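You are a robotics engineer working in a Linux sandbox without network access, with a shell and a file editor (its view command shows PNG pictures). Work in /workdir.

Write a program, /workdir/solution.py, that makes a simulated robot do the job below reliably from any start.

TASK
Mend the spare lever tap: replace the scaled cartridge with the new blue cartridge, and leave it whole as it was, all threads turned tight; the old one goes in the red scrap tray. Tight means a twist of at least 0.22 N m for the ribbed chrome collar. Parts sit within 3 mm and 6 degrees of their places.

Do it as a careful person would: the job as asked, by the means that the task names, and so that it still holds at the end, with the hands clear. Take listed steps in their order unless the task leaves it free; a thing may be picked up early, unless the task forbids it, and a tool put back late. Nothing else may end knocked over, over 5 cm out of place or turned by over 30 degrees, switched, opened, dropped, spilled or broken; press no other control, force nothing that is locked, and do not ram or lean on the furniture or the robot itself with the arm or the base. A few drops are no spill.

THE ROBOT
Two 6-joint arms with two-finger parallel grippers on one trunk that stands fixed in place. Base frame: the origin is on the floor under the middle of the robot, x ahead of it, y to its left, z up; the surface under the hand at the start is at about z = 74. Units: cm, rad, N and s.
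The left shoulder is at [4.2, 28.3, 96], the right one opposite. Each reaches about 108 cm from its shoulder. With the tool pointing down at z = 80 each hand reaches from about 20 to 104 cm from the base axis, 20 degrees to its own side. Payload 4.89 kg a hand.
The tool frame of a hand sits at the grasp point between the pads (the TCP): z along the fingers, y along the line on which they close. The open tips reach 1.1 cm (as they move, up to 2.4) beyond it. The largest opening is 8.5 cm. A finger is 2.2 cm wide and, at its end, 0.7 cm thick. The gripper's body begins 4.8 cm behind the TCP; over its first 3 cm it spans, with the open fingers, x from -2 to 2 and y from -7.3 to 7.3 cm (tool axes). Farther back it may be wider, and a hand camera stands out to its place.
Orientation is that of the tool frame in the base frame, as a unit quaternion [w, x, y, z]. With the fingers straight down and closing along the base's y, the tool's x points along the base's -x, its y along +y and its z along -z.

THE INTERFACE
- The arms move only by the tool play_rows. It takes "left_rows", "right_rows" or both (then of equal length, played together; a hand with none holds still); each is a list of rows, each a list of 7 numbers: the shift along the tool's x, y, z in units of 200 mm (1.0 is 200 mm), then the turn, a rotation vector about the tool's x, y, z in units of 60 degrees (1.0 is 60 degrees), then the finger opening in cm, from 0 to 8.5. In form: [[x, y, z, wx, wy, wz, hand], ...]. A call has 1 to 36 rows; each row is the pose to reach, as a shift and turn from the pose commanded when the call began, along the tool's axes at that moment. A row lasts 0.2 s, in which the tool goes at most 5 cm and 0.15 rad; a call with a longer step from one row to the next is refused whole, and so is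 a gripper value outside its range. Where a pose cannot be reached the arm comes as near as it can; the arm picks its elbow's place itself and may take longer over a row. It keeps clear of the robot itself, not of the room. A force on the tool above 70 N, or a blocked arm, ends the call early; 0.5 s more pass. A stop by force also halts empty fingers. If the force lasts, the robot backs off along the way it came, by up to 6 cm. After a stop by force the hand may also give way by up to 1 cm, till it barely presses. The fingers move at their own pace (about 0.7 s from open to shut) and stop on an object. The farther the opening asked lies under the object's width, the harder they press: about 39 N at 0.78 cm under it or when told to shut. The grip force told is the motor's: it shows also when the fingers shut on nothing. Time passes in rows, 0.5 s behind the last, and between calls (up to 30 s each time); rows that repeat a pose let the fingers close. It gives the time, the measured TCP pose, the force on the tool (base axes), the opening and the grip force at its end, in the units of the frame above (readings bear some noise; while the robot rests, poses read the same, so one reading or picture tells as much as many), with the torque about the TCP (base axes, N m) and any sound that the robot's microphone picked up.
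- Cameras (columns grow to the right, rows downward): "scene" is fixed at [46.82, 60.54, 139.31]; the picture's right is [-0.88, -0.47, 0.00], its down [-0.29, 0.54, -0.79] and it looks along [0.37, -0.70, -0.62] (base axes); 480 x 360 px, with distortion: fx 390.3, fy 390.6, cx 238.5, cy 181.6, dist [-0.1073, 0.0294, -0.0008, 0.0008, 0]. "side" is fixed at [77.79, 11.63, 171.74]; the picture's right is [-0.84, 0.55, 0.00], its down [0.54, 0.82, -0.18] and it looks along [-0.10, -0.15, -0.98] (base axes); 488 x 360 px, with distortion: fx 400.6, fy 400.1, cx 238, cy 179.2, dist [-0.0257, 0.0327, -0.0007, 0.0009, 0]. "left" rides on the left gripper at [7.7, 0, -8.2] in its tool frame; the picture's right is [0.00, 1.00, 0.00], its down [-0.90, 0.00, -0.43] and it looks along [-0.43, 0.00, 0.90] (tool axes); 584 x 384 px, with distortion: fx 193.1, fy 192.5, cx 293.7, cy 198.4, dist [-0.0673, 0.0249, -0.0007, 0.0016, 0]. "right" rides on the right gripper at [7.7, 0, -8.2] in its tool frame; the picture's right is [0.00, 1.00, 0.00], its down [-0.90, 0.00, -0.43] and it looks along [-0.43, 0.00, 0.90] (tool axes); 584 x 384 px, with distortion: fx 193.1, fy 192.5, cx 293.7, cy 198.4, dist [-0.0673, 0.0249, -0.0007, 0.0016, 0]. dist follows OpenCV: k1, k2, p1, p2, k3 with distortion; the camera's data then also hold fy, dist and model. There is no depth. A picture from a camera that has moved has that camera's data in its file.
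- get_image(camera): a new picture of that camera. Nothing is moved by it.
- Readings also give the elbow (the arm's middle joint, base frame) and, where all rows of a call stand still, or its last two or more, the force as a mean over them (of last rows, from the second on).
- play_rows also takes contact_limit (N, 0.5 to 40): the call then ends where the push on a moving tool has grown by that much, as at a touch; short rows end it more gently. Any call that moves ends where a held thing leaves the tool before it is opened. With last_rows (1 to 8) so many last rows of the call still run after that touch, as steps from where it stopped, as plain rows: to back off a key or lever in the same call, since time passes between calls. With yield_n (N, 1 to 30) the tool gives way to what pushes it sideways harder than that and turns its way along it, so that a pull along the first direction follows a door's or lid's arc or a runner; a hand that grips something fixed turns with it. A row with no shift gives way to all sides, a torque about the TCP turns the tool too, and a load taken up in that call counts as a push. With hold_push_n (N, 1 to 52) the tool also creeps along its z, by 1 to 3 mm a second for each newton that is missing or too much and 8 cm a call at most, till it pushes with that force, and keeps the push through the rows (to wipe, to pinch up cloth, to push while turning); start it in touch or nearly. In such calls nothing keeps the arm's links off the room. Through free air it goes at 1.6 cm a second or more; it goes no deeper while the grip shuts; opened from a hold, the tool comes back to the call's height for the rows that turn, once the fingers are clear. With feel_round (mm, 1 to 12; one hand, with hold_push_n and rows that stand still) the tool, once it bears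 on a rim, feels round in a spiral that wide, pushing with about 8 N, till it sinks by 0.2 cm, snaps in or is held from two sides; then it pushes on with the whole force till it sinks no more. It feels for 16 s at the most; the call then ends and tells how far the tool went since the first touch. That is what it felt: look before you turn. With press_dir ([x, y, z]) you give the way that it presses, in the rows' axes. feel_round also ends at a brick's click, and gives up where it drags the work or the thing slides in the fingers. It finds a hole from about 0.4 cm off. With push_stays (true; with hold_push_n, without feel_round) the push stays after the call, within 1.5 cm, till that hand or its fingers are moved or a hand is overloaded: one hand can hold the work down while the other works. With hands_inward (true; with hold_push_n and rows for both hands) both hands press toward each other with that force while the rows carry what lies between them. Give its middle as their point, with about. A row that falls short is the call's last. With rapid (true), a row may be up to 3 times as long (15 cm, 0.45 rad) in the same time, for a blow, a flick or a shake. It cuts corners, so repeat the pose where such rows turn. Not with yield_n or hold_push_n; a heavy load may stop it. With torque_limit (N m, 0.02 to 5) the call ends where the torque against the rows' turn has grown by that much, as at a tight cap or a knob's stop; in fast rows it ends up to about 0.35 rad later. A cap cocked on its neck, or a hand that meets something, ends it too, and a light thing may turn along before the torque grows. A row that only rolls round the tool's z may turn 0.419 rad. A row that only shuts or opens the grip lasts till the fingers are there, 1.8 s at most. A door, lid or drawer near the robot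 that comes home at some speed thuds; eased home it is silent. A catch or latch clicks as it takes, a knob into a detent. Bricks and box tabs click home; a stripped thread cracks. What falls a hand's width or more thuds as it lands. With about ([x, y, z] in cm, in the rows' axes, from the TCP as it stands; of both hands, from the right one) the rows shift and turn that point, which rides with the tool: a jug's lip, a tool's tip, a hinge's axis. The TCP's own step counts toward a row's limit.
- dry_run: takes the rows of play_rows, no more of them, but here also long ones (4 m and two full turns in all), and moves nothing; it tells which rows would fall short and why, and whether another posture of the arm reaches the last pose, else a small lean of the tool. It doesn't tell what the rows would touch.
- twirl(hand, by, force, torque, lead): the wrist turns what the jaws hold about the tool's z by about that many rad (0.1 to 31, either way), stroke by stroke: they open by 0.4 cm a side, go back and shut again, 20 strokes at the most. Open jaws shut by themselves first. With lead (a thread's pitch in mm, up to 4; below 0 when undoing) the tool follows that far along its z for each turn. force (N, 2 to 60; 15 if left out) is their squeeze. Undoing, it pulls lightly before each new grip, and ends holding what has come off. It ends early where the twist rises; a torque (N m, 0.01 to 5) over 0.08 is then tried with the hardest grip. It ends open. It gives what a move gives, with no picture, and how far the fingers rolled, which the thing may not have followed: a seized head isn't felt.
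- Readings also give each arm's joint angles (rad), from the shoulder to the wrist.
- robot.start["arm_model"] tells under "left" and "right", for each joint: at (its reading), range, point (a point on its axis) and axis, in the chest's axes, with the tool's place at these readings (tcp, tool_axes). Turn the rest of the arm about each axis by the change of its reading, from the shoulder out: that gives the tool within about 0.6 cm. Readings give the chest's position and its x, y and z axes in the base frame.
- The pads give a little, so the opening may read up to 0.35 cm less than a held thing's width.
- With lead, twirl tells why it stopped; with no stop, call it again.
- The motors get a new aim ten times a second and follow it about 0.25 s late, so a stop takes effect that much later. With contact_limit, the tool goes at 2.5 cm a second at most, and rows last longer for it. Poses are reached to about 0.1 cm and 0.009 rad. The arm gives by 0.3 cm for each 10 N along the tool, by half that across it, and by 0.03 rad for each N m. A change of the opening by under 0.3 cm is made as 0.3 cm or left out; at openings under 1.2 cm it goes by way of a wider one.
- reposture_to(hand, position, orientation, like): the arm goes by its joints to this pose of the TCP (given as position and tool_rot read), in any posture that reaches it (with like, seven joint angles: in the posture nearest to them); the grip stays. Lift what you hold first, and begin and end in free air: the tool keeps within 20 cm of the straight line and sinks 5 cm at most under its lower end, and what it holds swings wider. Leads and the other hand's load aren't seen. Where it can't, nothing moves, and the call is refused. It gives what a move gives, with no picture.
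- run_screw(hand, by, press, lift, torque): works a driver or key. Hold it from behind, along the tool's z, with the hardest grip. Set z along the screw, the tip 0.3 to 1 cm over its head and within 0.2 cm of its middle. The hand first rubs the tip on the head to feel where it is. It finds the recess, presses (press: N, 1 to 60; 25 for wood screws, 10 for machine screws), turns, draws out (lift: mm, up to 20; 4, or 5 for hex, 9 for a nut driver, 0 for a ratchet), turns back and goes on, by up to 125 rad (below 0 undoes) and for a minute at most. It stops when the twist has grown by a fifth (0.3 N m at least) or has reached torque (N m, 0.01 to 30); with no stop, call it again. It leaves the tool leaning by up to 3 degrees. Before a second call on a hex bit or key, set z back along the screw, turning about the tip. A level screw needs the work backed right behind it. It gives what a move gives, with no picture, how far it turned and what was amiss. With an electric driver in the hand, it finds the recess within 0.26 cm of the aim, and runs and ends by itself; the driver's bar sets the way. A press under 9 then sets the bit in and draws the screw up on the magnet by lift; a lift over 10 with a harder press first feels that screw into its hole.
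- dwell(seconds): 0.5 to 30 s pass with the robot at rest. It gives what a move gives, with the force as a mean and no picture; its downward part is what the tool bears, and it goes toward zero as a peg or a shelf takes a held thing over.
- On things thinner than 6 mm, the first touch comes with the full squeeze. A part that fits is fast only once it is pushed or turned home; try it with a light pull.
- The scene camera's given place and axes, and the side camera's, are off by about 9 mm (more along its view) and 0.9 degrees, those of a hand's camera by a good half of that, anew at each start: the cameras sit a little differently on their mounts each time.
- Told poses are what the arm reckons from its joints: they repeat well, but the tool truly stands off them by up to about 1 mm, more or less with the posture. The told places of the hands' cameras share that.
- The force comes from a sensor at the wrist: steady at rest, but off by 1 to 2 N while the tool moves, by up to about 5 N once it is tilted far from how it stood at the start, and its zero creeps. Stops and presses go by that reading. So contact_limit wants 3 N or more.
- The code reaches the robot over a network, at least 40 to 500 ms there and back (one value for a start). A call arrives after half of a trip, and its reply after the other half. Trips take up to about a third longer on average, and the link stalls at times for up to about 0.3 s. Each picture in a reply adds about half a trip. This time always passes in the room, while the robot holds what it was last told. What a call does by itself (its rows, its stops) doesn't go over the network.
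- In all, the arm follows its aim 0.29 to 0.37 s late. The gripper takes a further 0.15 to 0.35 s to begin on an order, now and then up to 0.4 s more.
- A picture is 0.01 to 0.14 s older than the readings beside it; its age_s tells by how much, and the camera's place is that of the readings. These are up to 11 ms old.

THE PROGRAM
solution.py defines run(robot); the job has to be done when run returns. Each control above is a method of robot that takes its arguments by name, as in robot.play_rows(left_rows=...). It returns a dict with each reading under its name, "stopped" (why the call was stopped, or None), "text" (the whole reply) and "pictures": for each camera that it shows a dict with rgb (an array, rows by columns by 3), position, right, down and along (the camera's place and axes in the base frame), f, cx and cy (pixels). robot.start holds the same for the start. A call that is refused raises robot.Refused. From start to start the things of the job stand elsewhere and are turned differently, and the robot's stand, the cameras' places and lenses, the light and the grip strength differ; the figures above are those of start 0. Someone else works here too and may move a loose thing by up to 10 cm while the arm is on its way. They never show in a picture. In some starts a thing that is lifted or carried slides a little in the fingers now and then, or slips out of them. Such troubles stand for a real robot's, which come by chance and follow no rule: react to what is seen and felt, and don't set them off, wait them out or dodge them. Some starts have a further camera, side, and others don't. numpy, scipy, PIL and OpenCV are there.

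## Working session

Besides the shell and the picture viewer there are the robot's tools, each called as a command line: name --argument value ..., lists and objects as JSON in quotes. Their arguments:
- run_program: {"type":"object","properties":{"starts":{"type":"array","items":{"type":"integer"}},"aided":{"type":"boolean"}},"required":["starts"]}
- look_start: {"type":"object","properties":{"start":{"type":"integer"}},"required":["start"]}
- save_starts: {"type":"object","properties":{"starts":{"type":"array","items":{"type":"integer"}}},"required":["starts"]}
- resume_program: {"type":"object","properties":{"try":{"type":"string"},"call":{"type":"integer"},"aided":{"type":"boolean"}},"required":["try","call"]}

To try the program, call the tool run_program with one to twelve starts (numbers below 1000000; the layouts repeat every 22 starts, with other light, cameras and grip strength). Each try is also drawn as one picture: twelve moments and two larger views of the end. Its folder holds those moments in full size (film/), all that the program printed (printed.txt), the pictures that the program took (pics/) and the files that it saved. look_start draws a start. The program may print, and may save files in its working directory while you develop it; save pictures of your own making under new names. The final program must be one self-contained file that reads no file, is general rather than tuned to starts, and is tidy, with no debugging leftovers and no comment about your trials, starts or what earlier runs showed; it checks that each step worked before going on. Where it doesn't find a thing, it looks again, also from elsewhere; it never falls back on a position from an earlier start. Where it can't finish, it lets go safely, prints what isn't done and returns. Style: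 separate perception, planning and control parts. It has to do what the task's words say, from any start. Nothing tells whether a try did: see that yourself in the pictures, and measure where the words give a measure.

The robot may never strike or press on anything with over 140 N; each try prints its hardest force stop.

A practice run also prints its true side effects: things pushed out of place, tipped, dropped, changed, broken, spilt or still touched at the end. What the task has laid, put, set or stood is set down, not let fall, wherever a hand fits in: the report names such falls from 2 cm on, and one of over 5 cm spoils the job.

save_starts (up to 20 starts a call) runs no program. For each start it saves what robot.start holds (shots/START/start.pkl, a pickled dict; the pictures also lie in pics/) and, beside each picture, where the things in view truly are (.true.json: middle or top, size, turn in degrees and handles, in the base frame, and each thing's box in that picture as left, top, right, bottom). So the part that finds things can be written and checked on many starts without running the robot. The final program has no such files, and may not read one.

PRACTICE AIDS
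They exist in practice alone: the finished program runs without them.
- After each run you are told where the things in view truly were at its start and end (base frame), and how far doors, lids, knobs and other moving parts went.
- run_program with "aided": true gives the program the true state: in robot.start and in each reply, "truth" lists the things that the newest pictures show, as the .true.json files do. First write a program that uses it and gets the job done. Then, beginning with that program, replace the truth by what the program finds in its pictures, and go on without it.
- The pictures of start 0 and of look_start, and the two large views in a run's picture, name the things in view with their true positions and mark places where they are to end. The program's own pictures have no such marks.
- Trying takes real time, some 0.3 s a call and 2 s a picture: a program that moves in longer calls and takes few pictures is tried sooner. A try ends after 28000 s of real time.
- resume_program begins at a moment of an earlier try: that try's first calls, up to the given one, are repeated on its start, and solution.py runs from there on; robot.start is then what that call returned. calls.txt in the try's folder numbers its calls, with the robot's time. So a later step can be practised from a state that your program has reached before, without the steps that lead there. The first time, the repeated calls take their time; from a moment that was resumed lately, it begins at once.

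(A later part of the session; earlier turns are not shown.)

```bash
cd /workdir && cat lg.sh; ./lg.sh 028 53 "screw the collar" 200 | cut -c1-220
```

```text
#!/bin/bash
# lg.sh run start [from-pattern] [n]
cut -c1-170 runs/$1_start$2/log.txt | grep -v " look \|follow_tap\|held_over_seat\|let_go" | sed -n "/${3:-=====}/,\$p" | head -${4:-40}
[33 70s] ===== unscrew the collar
[40 85s] touch 6 -> False | at [86.47 -3.97 85.07] w7.24 F[ 0.  -0.1  0.1] 
[42 89s] grip collar -> None | at [86.5  -4.   85.11] w4.93 F[-1.4  1.   0. ] 
[61 133s] tug 6 -> False | at [86.47 -3.96 86.11] w4.90 F[-0.2  0.5 -0.6] 
[61 133s] take collar -> None | at [86.47 -3.96 86.11] w4.90 F[-0.2  0.5 -0.6] 
[62 136s] touch 14 -> False | at [86.55 -3.94 91.23] w4.90 F[-0.4  0.1 -0.8] 
[63 136s] find_held collar -> ([86.51 -3.89 88.85] y-141.2 t0.4, 0.551) ERR [ 0.02  0.11 -0.05] tilt 0 yaw -156.0 
[63 136s] parking collar -> [ 91.02 -27.05  77.47] y157.0 t179.9  
[65 142s] find_held collar -> ([ 91.24 -26.76  76.39] y-140.8 t2.9, 0.580) ERR [ 0.19  0.29 -0.21] tilt 0 yaw -156.0 
[67 147s] touch 3.500 -> True | at [ 91.01 -27.05  77.47] w4.90 F[-0.1 -0.2  1. ] 
[70 151s] follow_part collar -> ([ 91.06 -26.97  75.08] y-139.2 t2.1, 0.632) ERR [ 0.03  0.09 -0.03] tilt 0 yaw -156.0 
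[70 151s] is_parked collar -> True  
[70 151s] ===== put the old cartridge in the scrap tray
[70 151s] old_grasp -> [86.48 -3.97 86.42] y16.6 t160.0  
[78 166s] touch 6 -> False | at [86.39 -3.94 86.42] w5.69 F[-0.2  0.1  0. ] 
[80 168s] grip old cartridge -> None | at [86.41 -3.99 86.44] w3.46 F[ 0.5 -2.7  0.6] 
[80 168s] take old cartridge -> None | at [86.41 -3.99 86.44] w3.46 F[ 0.5 -2.7  0.6] 
[82 171s] find_held old cartridge -> ([86.43 -3.95 84.5 ] y-178.3 t2.7, 0.621) ERR [-0.03  0.09 -0.05] tilt 1 yaw -177.0 
[84 176s] find_held old cartridge -> ([86.33 14.94 78.47] y-169.2 t0.2, 0.679) ERR [ 0.04  0.03 -0.08] tilt 2 yaw -168.0 
[84 176s] find_tray -> [86.35 15.01 75.1 ] y0.6 t0.0  
[86 178s] find_held old cartridge -> ([86.26 15.03 77.05] y-169.0 t0.1, 0.660) ERR [-0.03  0.12 -0.1 ] tilt 2 yaw -168.0 
[88 182s] touch 3.500 -> True | at [86.15 14.89 81.23] w3.38 F[-0.1 -0.5  0.9] 
[91 186s] follow_part old cartridge -> ([86.41 15.09 75.54] y-169.3 t6.0, 0.593) ERR [ 0.1   0.06 -0.13] tilt 7 yaw -169.0 
[91 186s] ===== fit the new cartridge
[91 186s] fitting_grasp new cartridge -> [96.53 -7.97 79.01] y64.3 t162.8  
[94 192s] follow_part new cartridge -> ([96.17 -7.44 75.19] y-59.4 t7.2, 0.677) ERR [ 0.07  0.13 -0.08] tilt 8 yaw -60.0 
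[101 203s] touch 6 -> False | at [96.36 -7.8  79.07] w5.72 F[-0.1  0.4  0.2] 
[103 206s] grip new cartridge -> None | at [96.36 -7.81 79.08] w3.38 F[0.3 0.3 0.7] 
[103 206s] take new cartridge -> None | at [96.36 -7.81 79.08] w3.38 F[0.3 0.3 0.7] 
[104 207s] touch 14 -> False | at [96.34 -7.8  80.28] w3.38 F[0.4 0.5 0.1] 
[105 207s] find_held new cartridge -> ([96.01 -7.4  76.51] y-58.1 t6.7, 0.669) ERR [ 0.03  0.11 -0.06] tilt 7 yaw -60.0 
[107 211s] find_held new cartridge -> ([86.37 -3.98 85.  ] y-68.1 t0.3, 0.691) ERR [-0.02  0.13 -0.05] tilt 1 yaw -70.0 
[110 218s] touch 4 -> True | at [86.53 -3.99 86.9 ] w3.38 F[ 0.6  0.6 -0.7] 
[111 219s] touch 18 -> False | at [86.55 -4.04 86.84] w3.38 F[-1.8 -1.2  6.1] 
[116 226s] fit_seated new cartridge -> ([86.45 -3.98 83.13] y-69.2 t0.8, 0.754) ERR [-0.08 -0.01  0.08] tilt 1 yaw -70.0 
[116 226s] watch_seated new cartridge -> (1.732, 1.930) | at [86.4  -4.05 92.38] w7.20 F[-0.5  0.4  0.7] 
[125 240s] touch 6 -> False | at [86.38 -3.96 87.77] w5.69 F[0.1 0.2 0. ] 
[127 243s] grip new cartridge -> None | at [86.39 -3.96 87.85] w3.46 F[ 0.2  0.4 -0.2] 
[129 251s] press 24 12 -> None | at [86.5  -3.98 86.24] w3.46 F[-1.3 -3.1 24.9] 
[136 262s] fit_seated new cartridge -> ([86.49 -3.96 81.54] y-179.7 t1.4, 0.751) ERR [-0.05  0.1   0.09] tilt 2 yaw -181.0 
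[136 262s] watch_seated new cartridge -> (0.141, 0.002) | at [86.54 -3.96 90.66] w7.20 F[-0.4  0.3 -0.2] 
[142 272s] touch 4 -> True | at [86.49 -3.97 90.19] w0.00 F[-0.8  0.2  0.9] 
[143 274s] press 35 10 -> None | at [86.46 -4.05 90.15] w0.00 F[-8.7 -3.3 35.1] 
[146 278s] push_top new cartridge -> -0.100 | at [86.34 -4.07 92.39] w0.00 F[-0.2  0.   0.3] 
[146 278s] ===== screw the collar on tight
[146 278s] fitting_grasp collar -> [ 91.01 -27.04  77.47] y126.2 t177.9  
[149 286s] follow_part collar -> ([ 91.07 -26.94  75.07] y-137.6 t1.9, 0.580) ERR [ 0.05  0.12 -0.03] tilt 0 yaw -156.0 
[154 294s] touch 6 -> False | at [ 91.02 -26.95  77.48] w7.16 F[0.  0.2 0. ] 
[156 297s] grip collar -> None | at [ 91.05 -26.99  77.52] w4.93 F[-0.3  0.5  2.7] 
[156 297s] take collar -> None | at [ 91.05 -26.99  77.52] w4.93 F[-0.3  0.5  2.7] 
[157 298s] touch 14 -> False | at [ 91.01 -26.96  78.65] w4.93 F[ 0.3  0.  -0.6] 
[158 298s] find_held collar -> ([ 90.62 -26.73  76.63] y-136.8 t2.5, 0.543) ERR [-0.47  0.21  0.43] tilt 0 yaw -157.0 
[159 302s]     stopped: stopped in row 8 (right hand): the held thing left the tool; the commanded pose is now the
[159 302s] !!!!! Dropped the collar slipped out of the jaws ['fit_collar', 'start_collar', 'hold_over_tap', 'go', 'glide', 'glide', 'play', 'read'] [ 89.06 -16.15  81.73]
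[168 318s] find_loose collar -> ([ 90.67 -14.58  75.09] y-10.2 t0.0, 0.621) ERR [-0.03  0.02 -0.01] tilt 0 yaw -129.0 2.7s
[174 338s] find_loose collar -> ([ 90.68 -14.58  75.07] y-8.8 t0.2, 0.631) ERR [-0.02  0.02 -0.03] tilt 0 yaw -129.0 3.4s
[174 338s] ===== screw the collar on tight
[174 338s] fitting_grasp collar -> [ 90.68 -14.58  77.47] y-165.3 t179.8  
[177 346s] follow_part collar -> ([ 90.65 -14.53  75.07] y-5.6 t0.5, 0.629) ERR [-0.05  0.06 -0.03] tilt 0 yaw -129.0 
[180 352s] touch 6 -> False | at [ 90.66 -14.6   77.49] w7.24 F[ 0.1 -0.1  0.5] 
[182 355s] grip collar -> None | at [ 90.67 -14.6   77.51] w5.00 F[ 0.2 -0.2  0.6] 
[182 355s] take collar -> None | at [ 90.67 -14.6   77.51] w5.00 F[ 0.2 -0.2  0.6] 
[183 356s] touch 14 -> False | at [ 90.66 -14.59  78.62] w5.00 F[-0.2  0.4 -0.7] 
[184 356s] find_held collar -> ([ 90.48 -15.02  76.59] y-6.3 t0.1, 0.572) ERR [-0.22 -0.42  0.39] tilt 0 yaw -129.0 
[185 359s] INJECT collar [ 89.42 -10.94  84.62]
[188 365s] !!!!! Dropped test drop ['fit_collar', 'start_collar', 'hold_over_tap', 'go', 'glide'] [ 89.11 -10.03  85.63]
[198 388s] find_loose collar -> ([ 90.52 -18.17  77.94] y136.4 t179.9, 0.570) ERR [-0.09  0.03  0.04] tilt 180 yaw -62.0 2.6s
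[204 407s] find_loose collar -> ([ 90.56 -18.17  77.95] y-165.1 t180.0, 0.583) ERR [-0.04  0.03  0.05] tilt 180 yaw -62.0 3.6s
[204 407s] ===== screw the collar on tight
[204 407s] fitting_grasp collar -> None  
[204 407s] turn_over collar -> ([ 89.89 -18.29  77.87] y10.0 t146.3, 4.940, [ 93.   -30.84  78.38] y-90.0 t130.6, [ 93.   -31.    77.57] y90.0 t90.0)  5.7s
[207 423s] follow_part collar -> ([ 90.43 -18.15  77.93] y-93.1 t179.7, 0.477) ERR [-0.17  0.04  0.03] tilt 180 yaw -62.0 
[213 432s] touch 6 -> False | at [ 89.74 -18.31  77.92] w7.24 F[ 0.6 -0.4 -0.2] 
[215 436s] grip collar -> None | at [ 89.73 -18.33  77.93] w4.93 F[ 1.  -0.2  3. ] 
[215 436s] take collar -> None | at [ 89.73 -18.33  77.93] w4.93 F[ 1.  -0.2  3. ] 
[216 438s] touch 14 -> False | at [ 89.73 -18.33  79.65] w4.93 F[ 0.1 -0.3 -1.1] 
[217 438s] find_held collar -> ([ 91.61 -17.84  79.44] y33.1 t179.0, 0.520) ERR [ 1.02  0.34 -0.16] tilt 180 yaw -62.0 
[219 444s] find_held collar -> ([ 93.1  -30.5   77.94] y94.2 t85.9, 0.505) ERR [ 0.08  0.49 -0.86] tilt 97 yaw -111.0 
[221 448s] touch 3.500 -> True | at [ 93.01 -30.87  78.62] w4.93 F[-0.1  0.   0.8] 
[224 452s] follow_part collar -> ([ 93.12 -31.2   77.59] y91.9 t90.6, 0.427) ERR [-0.03 -0.   -0.03] tilt 93 yaw -99.0 
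[224 452s] !!!!! Trouble the collar was not where it had been ['fit_collar', 'start_collar', 'hold_over_tap', 'fetch', 'turn_over', 'set_down', 'watch'] [ 92.96 -34.25  8
[232 470s] find_loose collar -> ([ 93.5  -31.15  77.55] y90.3 t90.2, 0.550) ERR [ 0.39  0.05 -0.05] tilt 93 yaw -99.0 2.4s
[238 490s] find_loose collar -> ([ 93.42 -31.18  77.72] y102.0 t94.6, 0.484) ERR [0.28 0.01 0.01] tilt 93 yaw -99.0 11.2s
[238 490s] ===== screw the collar on tight
[238 490s] fitting_grasp collar -> None  
[238 490s] turn_over collar -> ([ 93.08 -28.64  78.51] y134.2 t139.1, 4.940, [ 92.83 -29.17  78.49] y45.0 t140.9, [ 93.  -29.   75.1] y-135.0 t0.0)  6.6s
[241 512s] follow_part collar -> ([ 93.35 -31.04  77.72] y101.3 t94.3, 0.615) ERR [0.23 0.16 0.01] tilt 93 yaw -99.0 
[247 522s] touch 6 -> False | at [ 93.03 -28.5   78.54] w7.24 F[ 1.   0.7 -0.2] 
[249 525s] grip collar -> None | at [ 93.04 -28.51  78.54] w5.04 F[ 0.2  0.2 -0.4] 
[249 525s] take collar -> None | at [ 93.04 -28.51  78.54] w5.04 F[ 0.2  0.2 -0.4] 
[250 526s] touch 14 -> False | at [ 93.02 -28.52  79.75] w5.04 F[-0.6  0.1 -1. ] 
[251 526s] find_held collar -> ([ 93.61 -30.87  77.8 ] y104.3 t83.3, 0.484) ERR [ 0.21  0.32 -0.84] tilt 92 yaw -96.0 
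[253 531s] find_held collar -> ([ 94.5  -27.47  76.32] y71.0 t18.8, 0.403) ERR [ 1.5   1.57 -0.95] tilt 15 yaw -43.0 
[255 536s] touch 3.500 -> True | at [ 92.8  -29.19  78.54] w5.04 F[ 0.5  0.1 -0.1] 
[258 540s] follow_part collar -> ([ 92.95 -29.07  75.09] y-134.4 t0.5, 0.558) ERR [-0.14  0.03 -0.01] tilt 0 yaw -43.0 
[258 540s] fitting_grasp collar -> [ 92.96 -29.06  77.49] y72.8 t179.5  
[260 544s] follow_part collar -> ([ 93.07 -29.01  75.09] y-134.5 t0.3, 0.662) ERR [-0.02  0.09 -0.01] tilt 0 yaw -43.0 
[263 550s] touch 6 -> False | at [ 93.14 -29.02  77.53] w7.24 F[ 0.3  0.  -0.2] 
[265 553s] grip collar -> None | at [ 93.14 -29.    77.55] w5.00 F[0.3 0.6 2.9] 
[265 553s] take collar -> None | at [ 93.14 -29.    77.55] w5.00 F[0.3 0.6 2.9] 
[266 555s] touch 14 -> False | at [ 93.1  -29.02  78.66] w5.00 F[ 0.2  0.  -1.2] 
[267 555s] find_held collar -> ([ 93.17 -28.92  76.19] y-133.4 t1.8, 0.571) ERR [ 0.13  0.16 -0.01] tilt 0 yaw -43.0 
[269 562s] !!!!! Trouble the right hand met something on its way to [86.5 -4.  91.6] ['fit_collar', 'start_collar', 'hold_over_tap', 'go', 'glide', 'glide'] [87.33 -6.1  
[271 565s] touch 14 -> False | at [87.32 -6.16 93.89] w4.36 F[ 0.4 -0.2 -1.6] 
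[275 575s] touch 3.500 -> True | at [ 78.81 -14.9   79.71] w4.36 F[ 0.  -0.5  1.4] 
[285 592s] find_loose collar -> ([ 79.08 -14.9   75.08] y-16.7 t0.0, 0.568) ERR [-0.02  0.1  -0.02] tilt 0 yaw -33.0 2.9s
[291 613s] find_loose collar -> ([ 79.1  -14.9   75.06] y-8.5 t0.1, 0.578) ERR [-0.    0.09 -0.04] tilt 0 yaw -33.0 4.2s
[291 613s] ===== screw the collar on tight
[291 613s] fitting_grasp collar -> [ 79.1  -14.91  77.46] y-101.6 t179.9  
[294 625s] follow_part collar -> ([ 79.1  -14.89  75.06] y-9.3 t0.3, 0.683) ERR [-0.    0.1  -0.04] tilt 0 yaw -33.0 
[300 634s] touch 6 -> False | at [ 79.08 -14.94  77.48] w7.20 F[0.1 0.1 0.4] 
[302 638s] grip collar -> None | at [ 79.08 -14.94  77.49] w4.97 F[-0.2 -0.1  0.2] 
[302 638s] take collar -> None | at [ 79.08 -14.94  77.49] w4.97 F[-0.2 -0.1  0.2] 
[303 640s] touch 14 -> False | at [ 79.05 -14.94  78.67] w4.97 F[-0.6  0.3 -0.8] 
[304 640s] find_held collar -> ([ 79.19 -15.3   76.09] y-9.7 t3.1, 0.562) ERR [ 0.07 -0.23 -0.21] tilt 0 yaw -33.0 
[306 644s] find_held collar -> ([86.19 -3.75 89.38] y20.5 t3.5, 0.583) ERR [ 0.05  0.09 -0.03] tilt 4 yaw -3.0 
[308 646s] find_held collar -> ([86.5  -4.06 89.1 ] y20.4 t0.2, 0.619) ERR [ 0.    0.04 -0.  ] tilt 0 yaw -3.0 
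[313 656s] touch 4 -> True | at [86.46 -3.95 86.33] w4.97 F[-0.1  0.3  1.1] 
[314 658s] press 5 5 -> None | at [86.47 -3.97 85.72] w4.97 F[ 0.4  0.3 -0.4] 
[315 661s] swing [86.46 -3.96 75.1 ] 1.000 -> True | at [86.48 -3.96 85.74] w4.97 F[-0.1 -0.1 -0.4] 
[322 678s] touch 6 -> False | at [86.43 -3.99 85.49] w7.16 F[ 0.  -0.1  0. ] 
[324 681s] grip collar -> None | at [86.43 -3.98 85.53] w4.97 F[0.2 0.5 0.4] 
[340 736s]     fingers rolled: 3.805
[340 736s]     stopped: the twist at the wrist rose to the torque asked for
[340 736s] twirl 12 -> True | at [86.46 -3.99 85.15] w7.49 F[-0.2 -0.3 -0.3] 
[342 739s] ===== fit the lever
[342 739s] fitting_grasp lever -> [ 82.09 -26.99  77.56] y57.9 t179.2  
[345 746s] follow_part lever -> ([ 82.1  -26.99  75.13] y-134.7 t0.8, 0.533) ERR [-0.07  0.02  0.03] tilt 0 yaw -135.0 
[352 756s] touch 6 -> False | at [ 82.06 -26.98  77.57] w6.41 F[ 0.2 -0.2  0.4] 
[354 760s] grip lever -> None | at [ 82.08 -27.02  77.6 ] w4.18 F[-0.2  0.  -0.4] 
[354 760s] take lever -> None | at [ 82.08 -27.02  77.6 ] w4.18 F[-0.2  0.  -0.4] 
[355 761s] touch 14 -> False | at [ 82.11 -27.02  78.76] w4.18 F[ 0.1  0.2 -1.1] 
[356 761s] find_held lever -> ([ 82.09 -26.99  76.34] y-134.4 t0.7, 0.618) ERR [-0.07  0.01  0.06] tilt 0 yaw -134.0 
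[358 767s] find_held lever -> ([86.48 -3.94 88.95] y-179.3 t0.3, 0.624) ERR [-0.06  0.12 -0.08] tilt 1 yaw -179.0 
[361 774s] touch 4 -> True | at [86.55 -3.94 88.79] w4.18 F[-0.5  0.1  1.8] 
[362 777s] press 12 8 -> None | at [86.55 -3.94 88.75] w4.18 F[-2.5 -0.7 11.6] 
[363 780s]     heard: snap
[363 780s] press 36 10 -> None | at [86.56 -3.98 88.27] w4.18 F[-5.1 -2.2 33.8] 
[369 787s] tug 6 -> True | at [86.57 -3.98 88.27] w4.18 F[-2.7 -0.7 -2.3] 
[374 794s] fit_seated lever -> ([86.46 -3.92 86.23] y-179.4 t0.8, 0.610) ERR [-0.09  0.07  0.09] tilt 0 yaw -180.0 
[374 794s] watch_seated lever -> (0.082, 0.007) | at [86.53 -3.86 93.05] w7.24 F[0.1 0.3 1.5] 
[374 794s] ===== check the result
[377 799s] find_tray -> [86.37 14.9  75.1 ] y0.3 t0.0  
[378 799s] follow_part old cartridge -> ([86.43 15.1  75.55] y-168.2 t7.4, 0.674) ERR [ 0.04  0.03 -0.13] tilt 7 yaw -169.0 
[378 799s] ===== take the hands away
```

View /workdir/runs/028_start53/film.png

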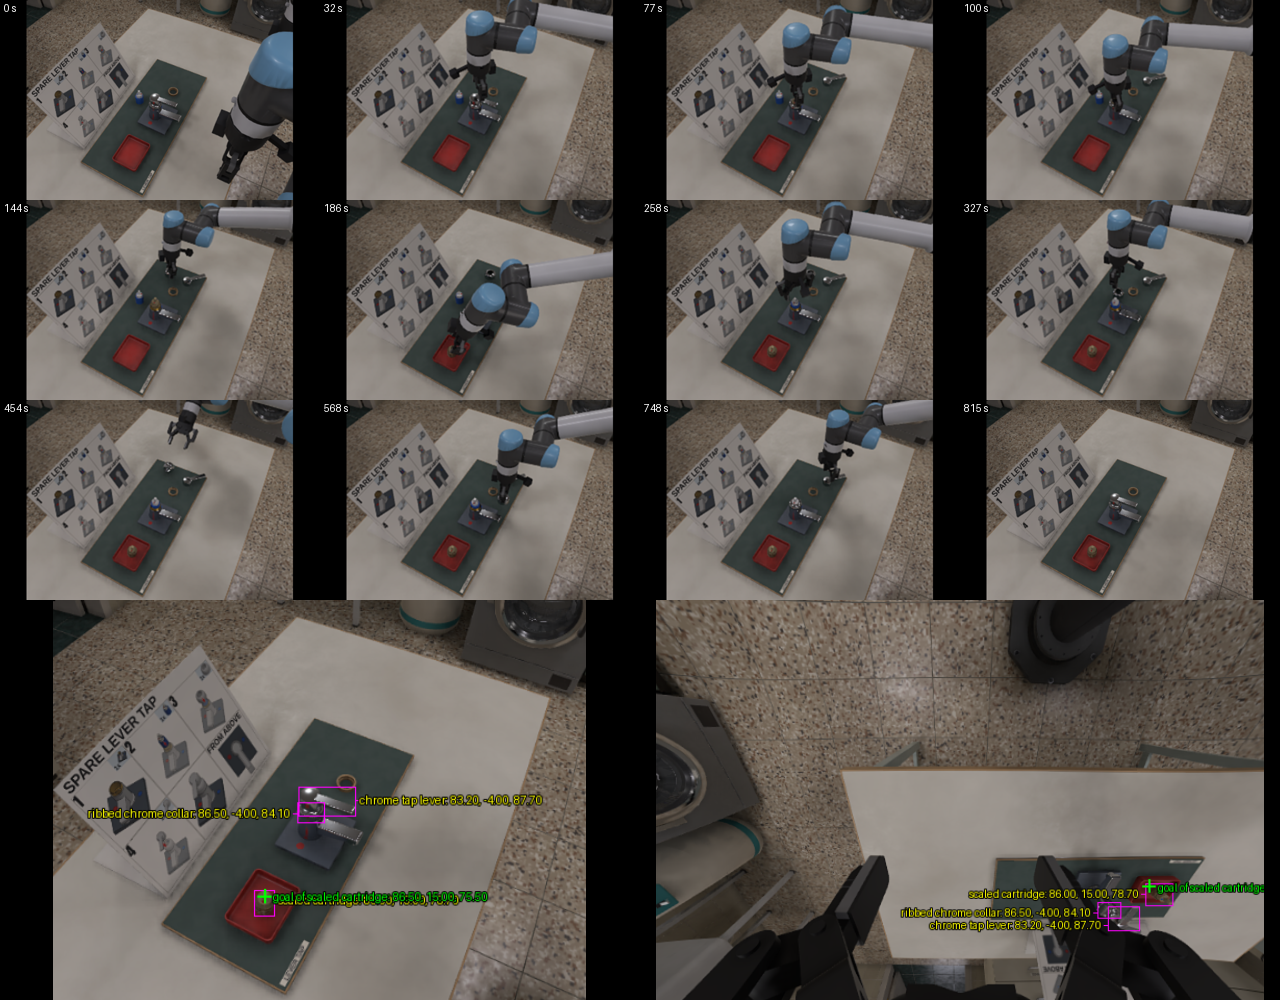

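```bash
cd /workdir && cat src/c_plan.py
```

```text
# ============================================================================
# Planning
# ============================================================================

Grasp = namedtuple("Grasp", "tool width cost", defaults=[0.0])

# Heights over a part's underside: of the TCP in a grasp from above, and of the pads in the other grasps.
GRIP_HEIGHT = {LEVER: 2.45, COLLAR: 2.4, OLD: 3.7, NEW: 3.7}
TOP_GRIP_HEIGHT = 4.75
HOLD_HEIGHTS = {LEVER: (0.9, 1.7), COLLAR: (1.1, 1.8), OLD: (1.8, 2.5), NEW: (1.8, 2.5)}

# Heights over the board at which the parts are lined up with the tap, and at which they are let go on it.
HOVER = {NEW: 9.9, COLLAR: 14.0, LEVER: 14.0}
LET_GO = {NEW: 8.5, COLLAR: 8.1, LEVER: 11.1}


class Kinematics:
    """Reach and link positions of one arm, from the robot's own arm model."""

    def __init__(self, start, side):
        model = start["arm_model"][side]
        points = np.array(model["point"]) + start["chest position"]
        across = unit(np.array(model["axis"][1]))
        outward = unit(np.array(model["axis"][5]))
        tcp = np.array(model["tcp"]) + start["chest position"]
        tool_z = unit(np.array(model["tool_axes"][2]))

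        def in_plane(v):
            return float(np.linalg.norm(v - across * (v @ across)))

        self.shoulder = points[0]
        self.upper = in_plane(points[3] - points[1])
        self.fore = in_plane(points[4] - points[3])
        self.offset = float((points[5] - points[0]) @ across)
        self.wrist = abs(float((points[6] - points[5]) @ outward))
        self.hand = float((tcp - points[5]) @ tool_z)
        self.roll_limit = model["range"][6][1] - 0.08

    def solve(self, poses):
        """Spare reach, wrist roll, heading of the arm and its joints' places for an array of poses."""
        poses = np.asarray(poses).reshape(-1, 4, 4)
        x, z = poses[:, :3, 0], poses[:, :3, 2]
        outer = poses[:, :3, 3] - self.hand * z
        d = outer - self.shoulder
        radius = np.maximum(np.hypot(d[:, 0], d[:, 1]), abs(self.offset) + 1)
        heading = np.arctan2(d[:, 1], d[:, 0]) - np.arcsin(self.offset / radius)
        ahead = np.stack([np.cos(heading), np.sin(heading), 0 * heading], 1)
        across = np.cross(UP, ahead)
        link = np.cross(z, across)
        regular = np.linalg.norm(link, axis=1)
        link = unit(link)
        inner = outer - self.wrist * link
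        end = inner - self.offset * across
        r, h = np.sum((end - self.shoulder) * ahead, 1), end[:, 2] - self.shoulder[2]
        span = np.hypot(r, h)
        cosine = (self.upper ** 2 + span ** 2 - self.fore ** 2) / (2 * self.upper * span)
        rise = np.arctan2(h, r) + np.arccos(np.clip(cosine, -1, 1))
        elbow = self.shoulder + self.upper * (np.cos(rise)[:, None] * ahead + np.sin(rise)[:, None] * UP)
        roll = np.arctan2(np.sum(np.cross(-link, x) * z, 1), np.sum(-link * x, 1))
        spare = np.minimum(self.upper + self.fore - span, span - 28)
        spare = np.where((np.abs(roll) < self.roll_limit) & (regular > 0.4), spare, -10)
        return dict(spare=spare, roll=roll, heading=heading, outer=outer, inner=inner, end=end, elbow=elbow)

    def spare(self, poses):
        return float(self.solve(poses)["spare"].min())

    def heading(self, position):
        return float(self.solve(tool_pose(position, 0))["heading"][0])

    def rolled(self, position, roll, tilt=0.0):
        """Pose with the given wrist roll, the fingers leaning away from the shoulder by `tilt`."""
        heading = self.heading(position)
        lean = -tilt * np.array([-np.sin(heading), np.cos(heading), 0])
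        return tool_pose(position, heading + np.pi - roll, lean)

    def between(self, A, B, step, angle, least=1):
        """Poses from A (left out) to B that turn the way the wrist can."""
        leans, yaws = [], []
        for T, state in zip((A, B), self.solve([A, B])["heading"]):
            upright = T @ FLIP
            leans.append(lean_of(upright[:3, 2]))
            yaws.append(state + np.pi + wrap(yaw_of(upright) - state - np.pi))
        distance, swing = gap(A, B)
        if swing < 0.5 and abs(yaws[1] - yaws[0]) > 5.5 and self.solve([A, B])["roll"].prod() > 0:
            yaws[1] = yaws[0] + wrap(yaws[1] - yaws[0])
        swing = np.linalg.norm(leans[1] - leans[0]) + abs(yaws[1] - yaws[0])
        count = int(max(least, np.ceil(distance / step), np.ceil(swing / angle)))
        s = np.arange(1, count + 1)[:, None] / count
        rotation = (Rotation.from_rotvec(leans[0] + s * (leans[1] - leans[0]))
                    * Rotation.from_rotvec((yaws[0] + s * (yaws[1] - yaws[0])) * UP))
        poses = np.tile(np.eye(4), (count, 1, 1))
        poses[:, :3, :3] = rotation.as_matrix() @ FLIP[:3, :3]
        poses[:, :3, 3] = A[:3, 3] + s * (B[:3, 3] - A[:3, 3])
        return list(poses)


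def hand_spheres(opening):
    """Spheres (x, y, z, radius) that cover the gripper and its camera, in the tool frame."""
    half, tip = opening / 2, finger_reach(opening)
    spheres = [(7.7, 0, -8.2, 2.4), (5.0, 0, -10.5, 2.0), (-4.8, 0, -10.0, 2.4), (-4.8, 0, -12.5, 2.4),
               (0, 0, -7.0, 2.4), (0, 0, -10.0, 4.2), (0, 0, -14.0, 4.5), (0, 0, -19.0, 5.0)]
    for side in (-1, 1):
        for x in (-0.7, 0.7):
            spheres += [(x, side * (half + 0.35), tip - 0.45, 0.45), (x, side * (half + 0.5), tip - 1.5, 0.6),
                        (x, side * (half + 0.8), tip - 2.8, 0.85)]
        spheres += [(0, side * (half + 1.3), tip - 4.6, 1.4), (0, side * (half + 1.6), tip - 6.6, 1.8),
                    (0, side * 3.5, -7.0, 2.2)]
        spheres += [(0, side * y, z, 1.2) for y, z in np.linspace((half + 2.0, tip - 4.4), (5.6, -7.8), 3)]
    return np.array(spheres, float)


def part_spheres(name, T):
    """Spheres that roughly fill a part at a pose."""
    spheres = [(0, 0, 0.5, 0.5)] + [(x, 0, 2.5, 0.8) for x in (3.0, 4.3, 5.6, 6.9, 8.1) * (name == LEVER)]
    for radius, low, high in SECTIONS[name]:
        angles = np.arange(0, 2 * np.pi, 1.1 / radius)
        spheres += [((radius - 0.5) * np.cos(a), (radius - 0.5) * np.sin(a), z, 0.5)
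                    for z in {low + 0.5, high - 0.5} for a in angles]
    spheres = np.array(spheres)
    return np.column_stack([apply(T, spheres[:, :3]), spheres[:, 3]])


def clearance(poses, spheres, solids):
    """Least distance from the solids of spheres that ride on each of many poses."""
    centres = spheres[:, :3] @ poses[:, :3, :3].transpose(0, 2, 1) + poses[:, None, :3, 3]
    return np.min([(solid.distance(centres) - spheres[:, 3]).min(1) for solid in solids], 0)


def turn_between(poses, T):
    """A measure of the turn from a pose to each of many: the angle's square for small ones, 4 at the most."""
    return 3 - np.einsum("nij,ij->n", poses[:, :3, :3], T[:3, :3])


def opening_for(width, is_tight=False):
    return width + 1.0 if is_tight else float(np.clip(width + 2.2, 3.5, 8.3))


def top_grasp(name, height, tilt=0.0, spin=0.0):
    """The tool in a part's frame: from above, with the TCP on its axis, tilted toward the hand's camera."""
    return Grasp(pose((0, 0, height + 0.8 * abs(np.sin(tilt))), spin * UP) @ turn(y=tilt) @ FLIP, WIDTH[name])


def fitting_grasps(name):
    """Grasps in which a loose part can be brought to its place."""
    if name == LEVER:
        return [top_grasp(name, GRIP_HEIGHT[name], 0, spin) for spin in (0, np.pi)]
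    tilts = [0] if name == COLLAR else rad(np.arange(-20, 26, 5))
    return [top_grasp(name, GRIP_HEIGHT[name], tilt) for tilt in tilts]


@functools.lru_cache
def turning_grasps(name):
    """Grasps from all sides, in which a fallen part can be taken and turned over. Those with a cost are makeshifts."""
    lengthwise, endwise = turn(z=np.pi / 2), turn(x=np.pi / 2)
    holds = [(shift(z=height), WIDTH[name], 0) for height in HOLD_HEIGHTS[name]]
    if name == LEVER:
        holds += [(shift(z=0.7) @ lengthwise, WIDTH[name], 0), (shift(4.2, 0, 2.55) @ endwise, 0.6, 0),
                  (shift(6.8, 0, 2.7) @ endwise, 0.5, 2), (shift(z=1.4) @ endwise, 2.8, 2),
                  (shift(3.9, 0, 2.55), 1.73, 2), (shift(6.8, 0, 2.7), 1.73, 3)]
    elif name == COLLAR:
        holds += [(shift(z=1.42) @ endwise, 2.85, 2)]
    else:
        holds += [(shift(z=5.9), 1.0, 3), (shift(z=3.2) @ endwise, 6.4, 3)]
    grasps, solids = [], part_solids(name, np.eye(4))
    for (frame, width, cost), depth, angle, spin in itertools.product(
            holds, (0.9, 0.45), np.arange(32) * np.pi / 16, (0, np.pi)):
        tool = frame @ turn(y=angle) @ turn(z=spin) @ FLIP @ shift(z=depth - finger_reach(width))
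        poses = np.array([tool, tool @ shift(z=-2)])
        openings = opening_for(width, True), opening_for(width)
        if all(clearance(poses, hand_spheres(opening), solids).min() > 0.1 for opening in openings):
            grasps.append(Grasp(tool, width, cost + 3 * (depth < 0.9)))
    return grasps


def spun(name, T):
    """The poses that a part cannot be told from by its shape."""
    if name == LEVER:
        return T[None]
    level = T @ turn(z=np.arctan2(-T[2, 1], -T[2, 0]))
    return np.array([level @ turn(z=angle) for angle in np.arange(24) * np.pi / 12])


def shortest_path(cost, first, last, rise):
    """Cheapest path through a grid of steps by heights, as pairs of indices, and its cost."""
    index = np.arange(cost.size).reshape(cost.shape)
    rows, columns = cost.shape
    links = []
    for di, dj in ((0, 1), (1, 0), (1, 1), (1, -1), (1, 2), (1, -2), (2, 1), (2, -1)):
        a = index[:rows - di, max(0, -dj):columns - max(0, dj)].ravel()
        b = a + di * columns + dj
        links.append((np.hypot(di, rise * dj) * (cost.flat[a] + cost.flat[b]) / 2, a, b))
    weights, a, b = map(np.concatenate, zip(*links))
    totals, before = dijkstra(csr_matrix((weights, (a, b)), (cost.size,) * 2), False, index[0, first], True)
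    path = [index[-1, last]]
    while before[path[-1]] >= 0:
        path.append(before[path[-1]])
    return np.unravel_index(path[::-1], cost.shape), totals[path[0]]


class Planner:
    """Finds poses and ways for one arm that are within reach and clear of the bench."""

    SPARE, APPROACH, BARRED = 0.25, 4.5, 1e6

    def __init__(self, kinematics, bench):
        self.kin, self.bench = kinematics, bench
        self.failed = []

    def room(self, poses, opening, load=None, without=()):
        """Least distance of the arm, the hand and its load from the things, for each pose."""
        poses = np.asarray(poses).reshape(-1, 4, 4)
        spheres = np.vstack([hand_spheres(opening)] + ([part_spheres(*load)] if load else []))
        state, solids = self.kin.solve(poses), self.bench.solids(without)
        links = np.stack([state["outer"], state["inner"],
                          *(state["end"] + s * (state["elbow"] - state["end"]) for s in (0, 0.25, 0.5, 0.75))], 1)
        return np.minimum(clearance(poses, spheres, solids),
                          np.min([solid.distance(links).min(1) for solid in solids], 0) - 6.5)

    def way(self, start, goal, opening, load=None):
        """Poses along a clear way between two free poses, or None. A load is kept low."""
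        least = min(0.4, self.room([start, goal], opening, load).min() - 0.2)
        spare = min(self.SPARE, self.kin.spare([start, goal])) - 0.15
        low, high = sorted([start[2, 3], goal[2, 3]])
        heights = np.arange(low, max(high + 4, BOARD_Z + 24), 0.5)
        ends = [int(np.argmin(np.abs(heights - T[2, 3]))) for T in (start, goal)]
        middle = self.kin.between(start, goal, 99, 99, 2)[0]
        for back, aside in ((0, 0), (6, 0), (3, 8), (3, -8), (14, 0), (8, 16), (8, -16)):
            offset = apply(turn(z=self.kin.heading(middle[:3, 3])), (-back, aside, 0))
            corners = [start, shift(*offset) @ middle, goal]
            track = np.array([start] + [T for A, B in zip(corners, corners[1:])
                                        for T in self.kin.between(A, placed(B, (*B[:2, 3], A[2, 3])), 1.0, 0.065)])
            poses = np.repeat(track[:, None], len(heights), 1)
            poses[:, :, 2, 3] = heights
            poses[0, ends[0]], poses[-1, ends[1]] = start, goal
            room = self.room(poses, opening, load).reshape(poses.shape[:2])
            state = self.kin.solve(poses)
            cost = 1 + 25 * np.maximum(1.5 - room, 0) ** 2 + (0.25 if load else 0) * (heights - low)
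            cost[(room < least) | (state["spare"].reshape(room.shape) < spare)] = 10 * self.BARRED
            path, total = shortest_path(cost, *ends, 0.5)
            if total < self.BARRED and np.abs(np.diff(state["roll"].reshape(room.shape)[path])).max() < 1:
                return list(poses[path][1:])
        return None

    def lift(self, tool, opening, load):
        """Height by which to raise a part that has just been gripped, so that it comes clear."""
        heights = np.arange(1.2, 8, 0.3)
        tools = [raised(tool, height) for height in heights]
        room = np.minimum(self.room(tools, opening, load), 0.7)
        return heights[np.argmax(np.where(self.kin.solve(tools)["spare"] > 0.1, room, -np.inf))]

    def effort(self, tools, name, width, is_tight=False):
        """Cost of opening or shutting the jaws about a part at each of many tool poses; infinite where it can't be."""
        shape = tools.shape[:-2]
        tools = tools.reshape(-1, 4, 4)
        cost = np.full(len(tools), np.inf)
        tilt = np.arccos(np.clip(-tools[:, 2, 2], -1, 1))
        backs = tools @ shift(z=-self.APPROACH)
        spare = np.min([self.kin.solve(poses)["spare"] for poses in (tools, backs, shift(z=1.5) @ tools)], 0)
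        k = np.flatnonzero((spare > self.SPARE) & (tilt < rad(62)))
        floor = self.bench.solids(only=("floor", "plate"))
        k = k[clearance(tools[k], hand_spheres(width), floor) > 0.1]
        if len(k):
            opening = opening_for(width, is_tight)
            sides = clearance(tools[k], hand_spheres(opening), self.bench.solids(("floor", name)))
            room = np.minimum(*(self.room(poses[k], opening, None, (name,)) for poses in (tools, backs)))
            cost[k] = np.where(room > 0.1, (tilt[k] / 0.6) ** 2 + 1.5 / (0.2 + np.abs(sides)) + 0.5 / (0.3 + spare[k])
                               + 0.03 * self.kin.solve(tools[k])["roll"] ** 2, np.inf)
        for T in self.failed:
            same = (np.linalg.norm(tools[:, :3, 3] - T[:3, 3], axis=1) < 2)
            cost += 3 * (same & (turn_between(tools, T) < 0.15))
        return cost.reshape(shape)

    def opening(self, tool, name, width):
        """The widest useful opening of the jaws about a part for which there is room."""
        for opening in np.linspace(opening_for(width), opening_for(width, True), 7):
            if self.room([tool, tool @ shift(z=-2)], opening, None, (name,)).min() > 0.3:
                break
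        return float(opening)

    def on_tap_grasp(self, name, roll=0.0, height=None):
        """The tool from straight above about a part on the tap, at about a wrist roll."""
        T = self.bench.parts[name]
        if name != LEVER:
            return self.kin.rolled(apply(T, (0, 0, height or GRIP_HEIGHT[name])), roll)
        tools = np.array([T @ grasp.tool for grasp in fitting_grasps(name)])
        return tools[np.argmin(np.abs(self.kin.solve(tools)["roll"]))]

    def over_tap(self, name, held, near, may_spin=True, lever_turn=0.0):
        """Tool pose that holds a part level over the tap's axis, and its cost.

        Round parts may be spun to suit the arm.
        """
        T = self.bench.tap @ pose(HOVER[name] * UP, lever_turn * UP)
        if name != LEVER:
            T = placed(turn(z=yaw_of(near @ held)), T[:3, 3])
        angles = np.arange(-18, 18) * np.pi / 18 if may_spin and name != LEVER else [0]
        tools = np.array([T @ turn(z=angle) for angle in angles]) @ inverse(held)
        state = self.kin.solve(tools)
        cost = self.effort(shift(z=LET_GO[name] - HOVER[name]) @ tools, name, WIDTH[name])
        cost += 0.2 * turn_between(tools, near) + 0.4 * state["roll"] ** 2
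        cost[state["spare"] <= self.SPARE] = np.inf
        return tools[np.argmin(cost)], cost.min()

    def in_tray(self, held, near):
        """Tool pose that sets the old cartridge on the tray's floor, standing or lying, and its cost."""
        rest = np.eye(4) if held[2, 2] < -0.8 else ON_SIDE @ turn(z=-np.arctan2(held[2, 1], held[2, 0]))
        offsets = np.array(list(itertools.product((-1.5, 0, 1.5), (-2, 0, 2))))
        parts = np.array([self.bench.tray @ pose((x, y, TRAY_FLOOR), (0, 0, yaw)) @ shift(-3 * rest[0, 2]) @ rest
                          for x, y in offsets for yaw in np.arange(36) * np.pi / 18])
        tools = parts @ inverse(held)
        cost = self.effort(tools, OLD, WIDTH[OLD]) + 0.2 * turn_between(tools, near)
        room = clearance(parts, part_spheres(OLD, np.eye(4)), self.bench.solids(("floor", OLD)))
        cost += np.where(room > 0.5, 1 / np.maximum(room, 0.5), np.inf)
        return tools[np.argmin(cost)], cost.min()

    def old_grasp(self):
        """The least tilted grasp of the old cartridge in the tap that also reaches into the tray."""
        T = self.bench.parts[OLD]
        options = []
        for tilt in rad(np.arange(0, 26, 5)):
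            tool = self.kin.rolled(apply(T, (0, 0, TOP_GRIP_HEIGHT + 0.8 * np.sin(tilt))), 0, tilt)
            options.append((min(self.in_tray(inverse(tool) @ T, tool)[1], 20) + 2 * tilt, tool))
        return min(options, key=lambda option: option[0])[1]

    def fitting_grasp(self, name):
        """The best tool pose at which to take a loose part to its place, or None."""
        grasps = fitting_grasps(name) + [grasp for grasp in turning_grasps(name) if name == OLD and not grasp.cost]
        tools = spun(name, self.bench.parts[name])[None] @ np.array([grasp.tool for grasp in grasps])[:, None]
        picks = self.effort(tools, name, WIDTH[name], True)
        options = [(np.inf, None)]
        for k in np.argsort(picks.min(1))[:24]:
            if np.isfinite(picks[k].min()):
                tool, held = tools[k, np.argmin(picks[k])], inverse(grasps[k].tool)
                _, cost = self.in_tray(held, tool) if name == OLD else self.over_tap(name, held, tool)
                options.append((picks[k].min() + cost + (k >= len(fitting_grasps(name))), tool))
        return min(options, key=lambda option: option[0])[1]

    def spots(self, name, wanted, spacing, count):
        """Places on the board that are well within reach, with up to `wanted` cm of room, near the tap."""
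        points = grid_on(self.bench.board, (-9.5, -27), (9.5, 27), 1.0).reshape(-1, 3)
        free = np.min([solid.distance(points + UP) for solid in self.bench.solids(("floor", name))], 0)
        spare = self.kin.solve([self.kin.rolled(point + 3 * UP, 0) for point in points])["spare"]
        score = np.minimum(free, wanted) + 0.25 * np.minimum(spare, 10) - 9 * (spare < 0.8) - 9 * (free < 3.2)
        score -= 0.12 * np.linalg.norm(points - self.bench.tap[:3, 3], axis=1)
        chosen = []
        for _ in range(count):
            chosen.append(points[np.argmax(score)])
            score[np.linalg.norm(points - chosen[-1], axis=1) < spacing] = -np.inf
        return chosen

    def site_costs(self, name, parts):
        """Cost of each of many poses for leaving a part there."""
        spheres = part_spheres(name, np.eye(4))
        room = clearance(parts, spheres, self.bench.solids(("floor", name)))
        on_green = [self.bench.on_board(apply(T, spheres[:, :3]), 1.2).all() for T in parts]
        return np.where(room > 0.8, 4 / np.clip(room, 0.8, 4) + 0.8 * np.logical_not(on_green), np.inf)

    def parking(self, name, held, near):
        """Tool pose that stands a held part on the board, out of the way."""
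        yaw = yaw_of(near @ held)
        parts = np.array([pose(spot, (0, 0, yaw + angle)) for spot in self.spots(name, 5, 2, 25)
                          for angle in np.arange(-12, 12) * np.pi / 12])
        tools = parts @ inverse(held)
        cost = self.effort(shift(z=0.3) @ tools, name, WIDTH[name]) + self.site_costs(name, parts)
        cost += 0.2 * turn_between(tools, near) - 0.1 * np.minimum(self.kin.solve(tools)["spare"], 10)
        cost += 0.06 * np.linalg.norm(parts[:, :2, 3] - self.bench.tap[:2, 3], axis=1)
        return tools[np.argmin(cost)] if np.isfinite(cost.min()) else None

    def right_below(self, tool, name, held):
        """Tool pose that sets a part down on the nearest free spot just as it is held."""
        spots = np.array(self.spots(name, 6, 3, 20))
        points = apply(tool @ held, SHAPES[name].patches)
        tools = np.array([shift(*spot - (*points[:, :2].mean(0), points[:, 2].min())) @ tool for spot in spots])
        return tools[np.argmin(np.minimum(self.effort(tools, name, WIDTH[name]), 99) + 0.05 * np.arange(len(spots)))]

    def is_parked(self, name):
        """Whether a loose part stands upright and free."""
        T = self.bench.parts[name]
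        room = clearance(T[None], part_spheres(name, np.eye(4)), self.bench.solids(("floor", name)))[0]
        return tilt_of(T) < 0.3 and T[2, 3] < BOARD_Z + 0.6 and room > 0.5 and not self.bench.in_tray(T[:3, 3])

    def leaning(self, name, parts, tool, most):
        """Tool poses that set a part down leaning by up to `most`, so that it falls into the given poses."""
        tools = parts @ tool
        leans = np.array([lean_of(-T[:3, 2]) for T in tools])
        size = np.linalg.norm(leans, axis=1, keepdims=True) + 1e-9
        motions = np.column_stack([parts[:, :3, 3] * 0, -leans * np.clip(size - 0.55, 0, most) / size])
        pivots = motion_matrices(np.column_stack([parts[:, :3, 3], 0 * leans]))
        parts_now = pivots @ motion_matrices(motions) @ np.linalg.inv(pivots) @ parts
        lowest = (parts_now[:, 2, :3] @ SHAPES[name].points[::23].T).min(1) + parts_now[:, 2, 3]
        parts_now[:, 2, 3] += BOARD_Z - lowest
        return parts_now @ tool, np.linalg.norm(motions, axis=1)

    def turn_over(self, name):
        """The first move toward standing a part upright on a free spot, or None.

        A move is a tool pose to take it at, its width there, a tool pose to leave it at and the pose that it gets.
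        """
        here = spun(name, self.bench.parts[name])
        firsts = [(self.effort(here @ grasp.tool, name, grasp.width, True) + grasp.cost, grasp)
                  for grasp in turning_grasps(name)]
        firsts.sort(key=lambda first: first[0].min())
        firsts, grasps = zip(*[first for rank, first in enumerate(firsts) if rank < 20 or not first[1].cost])
        parts = np.array([pose(spot, (0, 0, yaw)) @ shift(-2 * rest[0, 2]) @ rest for spot in self.spots(name, 9, 7, 4)
                          for rest in RESTS[name] for yaw in np.arange(16) * np.pi / 8])
        upright, site_costs = parts[:, 2, 2] > 0.9, self.site_costs(name, parts)
        most = np.where(upright & (name in (LEVER, COLLAR)), 0.6, 0.12)[:, None]
        takes, puts, tools = [], [], []
        for grasp in grasps:
            takes.append(self.effort(parts @ grasp.tool, name, grasp.width) + grasp.cost)
            options = [self.leaning(name, parts, grasp.tool, share * most) for share in (0, 0.5, 1)]
            costs = np.array([self.effort(poses, name, grasp.width) + 8 * lean ** 2 for poses, lean in options])
            puts.append(costs.min(0) + site_costs)
            tools.append(np.array([poses for poses, _ in options])[costs.argmin(0), np.arange(len(parts))])
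        firsts, takes, puts = map(np.array, (firsts, takes, puts))
        ready = np.min([self.effort(parts @ grasp.tool, name, grasp.width) for grasp in fitting_grasps(name)], 0)
        onward = np.where(upright, np.minimum(ready, 6), np.inf)
        for _ in range(2):
            onward = np.where(upright, onward, 3 + (takes + (puts + onward).min(1, keepdims=True)).min(0))
        total = firsts.min(1, keepdims=True) + puts + onward
        if not np.isfinite(total.min()):
            return None
        g, site = np.unravel_index(np.argmin(total), total.shape)
        return here[np.argmin(firsts[g])] @ grasps[g].tool, grasps[g].width, tools[g][site], parts[site]

    def vantages(self, target, distance, count, load=None):
        """Tool poses from which the hand's camera sees a point from different sides."""
        options = []
        for roll, tilt, extra in itertools.product(rad([0, 55, -55, 110, -110, 160, -160]), (0, 0.35, 0.6), (0, 4, 8)):
            tool = self.kin.rolled(target, roll, tilt) @ shift(z=-distance - extra)
            options.append((tool, apply(tool, (7.7, 0, -8.2)), 0.15 * tilt + 0.02 * extra + 0.02 * abs(roll)))
        tools, eyes, cost = map(np.array, zip(*options))
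        sight = target + np.linspace(0.2, 1, 16)[:, None, None] * (eyes - target)
        cost += 0.4 * (np.min([solid.distance(sight) for solid in self.bench.solids()], (0, 1)) < 0.8)
        cost[(self.kin.solve(tools)["spare"] < 2 * self.SPARE) | (self.room(tools, 8.5, load) < 1.5)] = np.inf
        directions, apart, chosen = unit(eyes - target), np.full(len(tools), 0.6), []
        while len(chosen) < count and np.isfinite(cost.min()):
            k = np.argmin(cost - apart)
            chosen.append(tools[k])
            apart, cost[k] = np.minimum(apart, np.linalg.norm(directions - directions[k], axis=1)), np.inf
        return chosen
```

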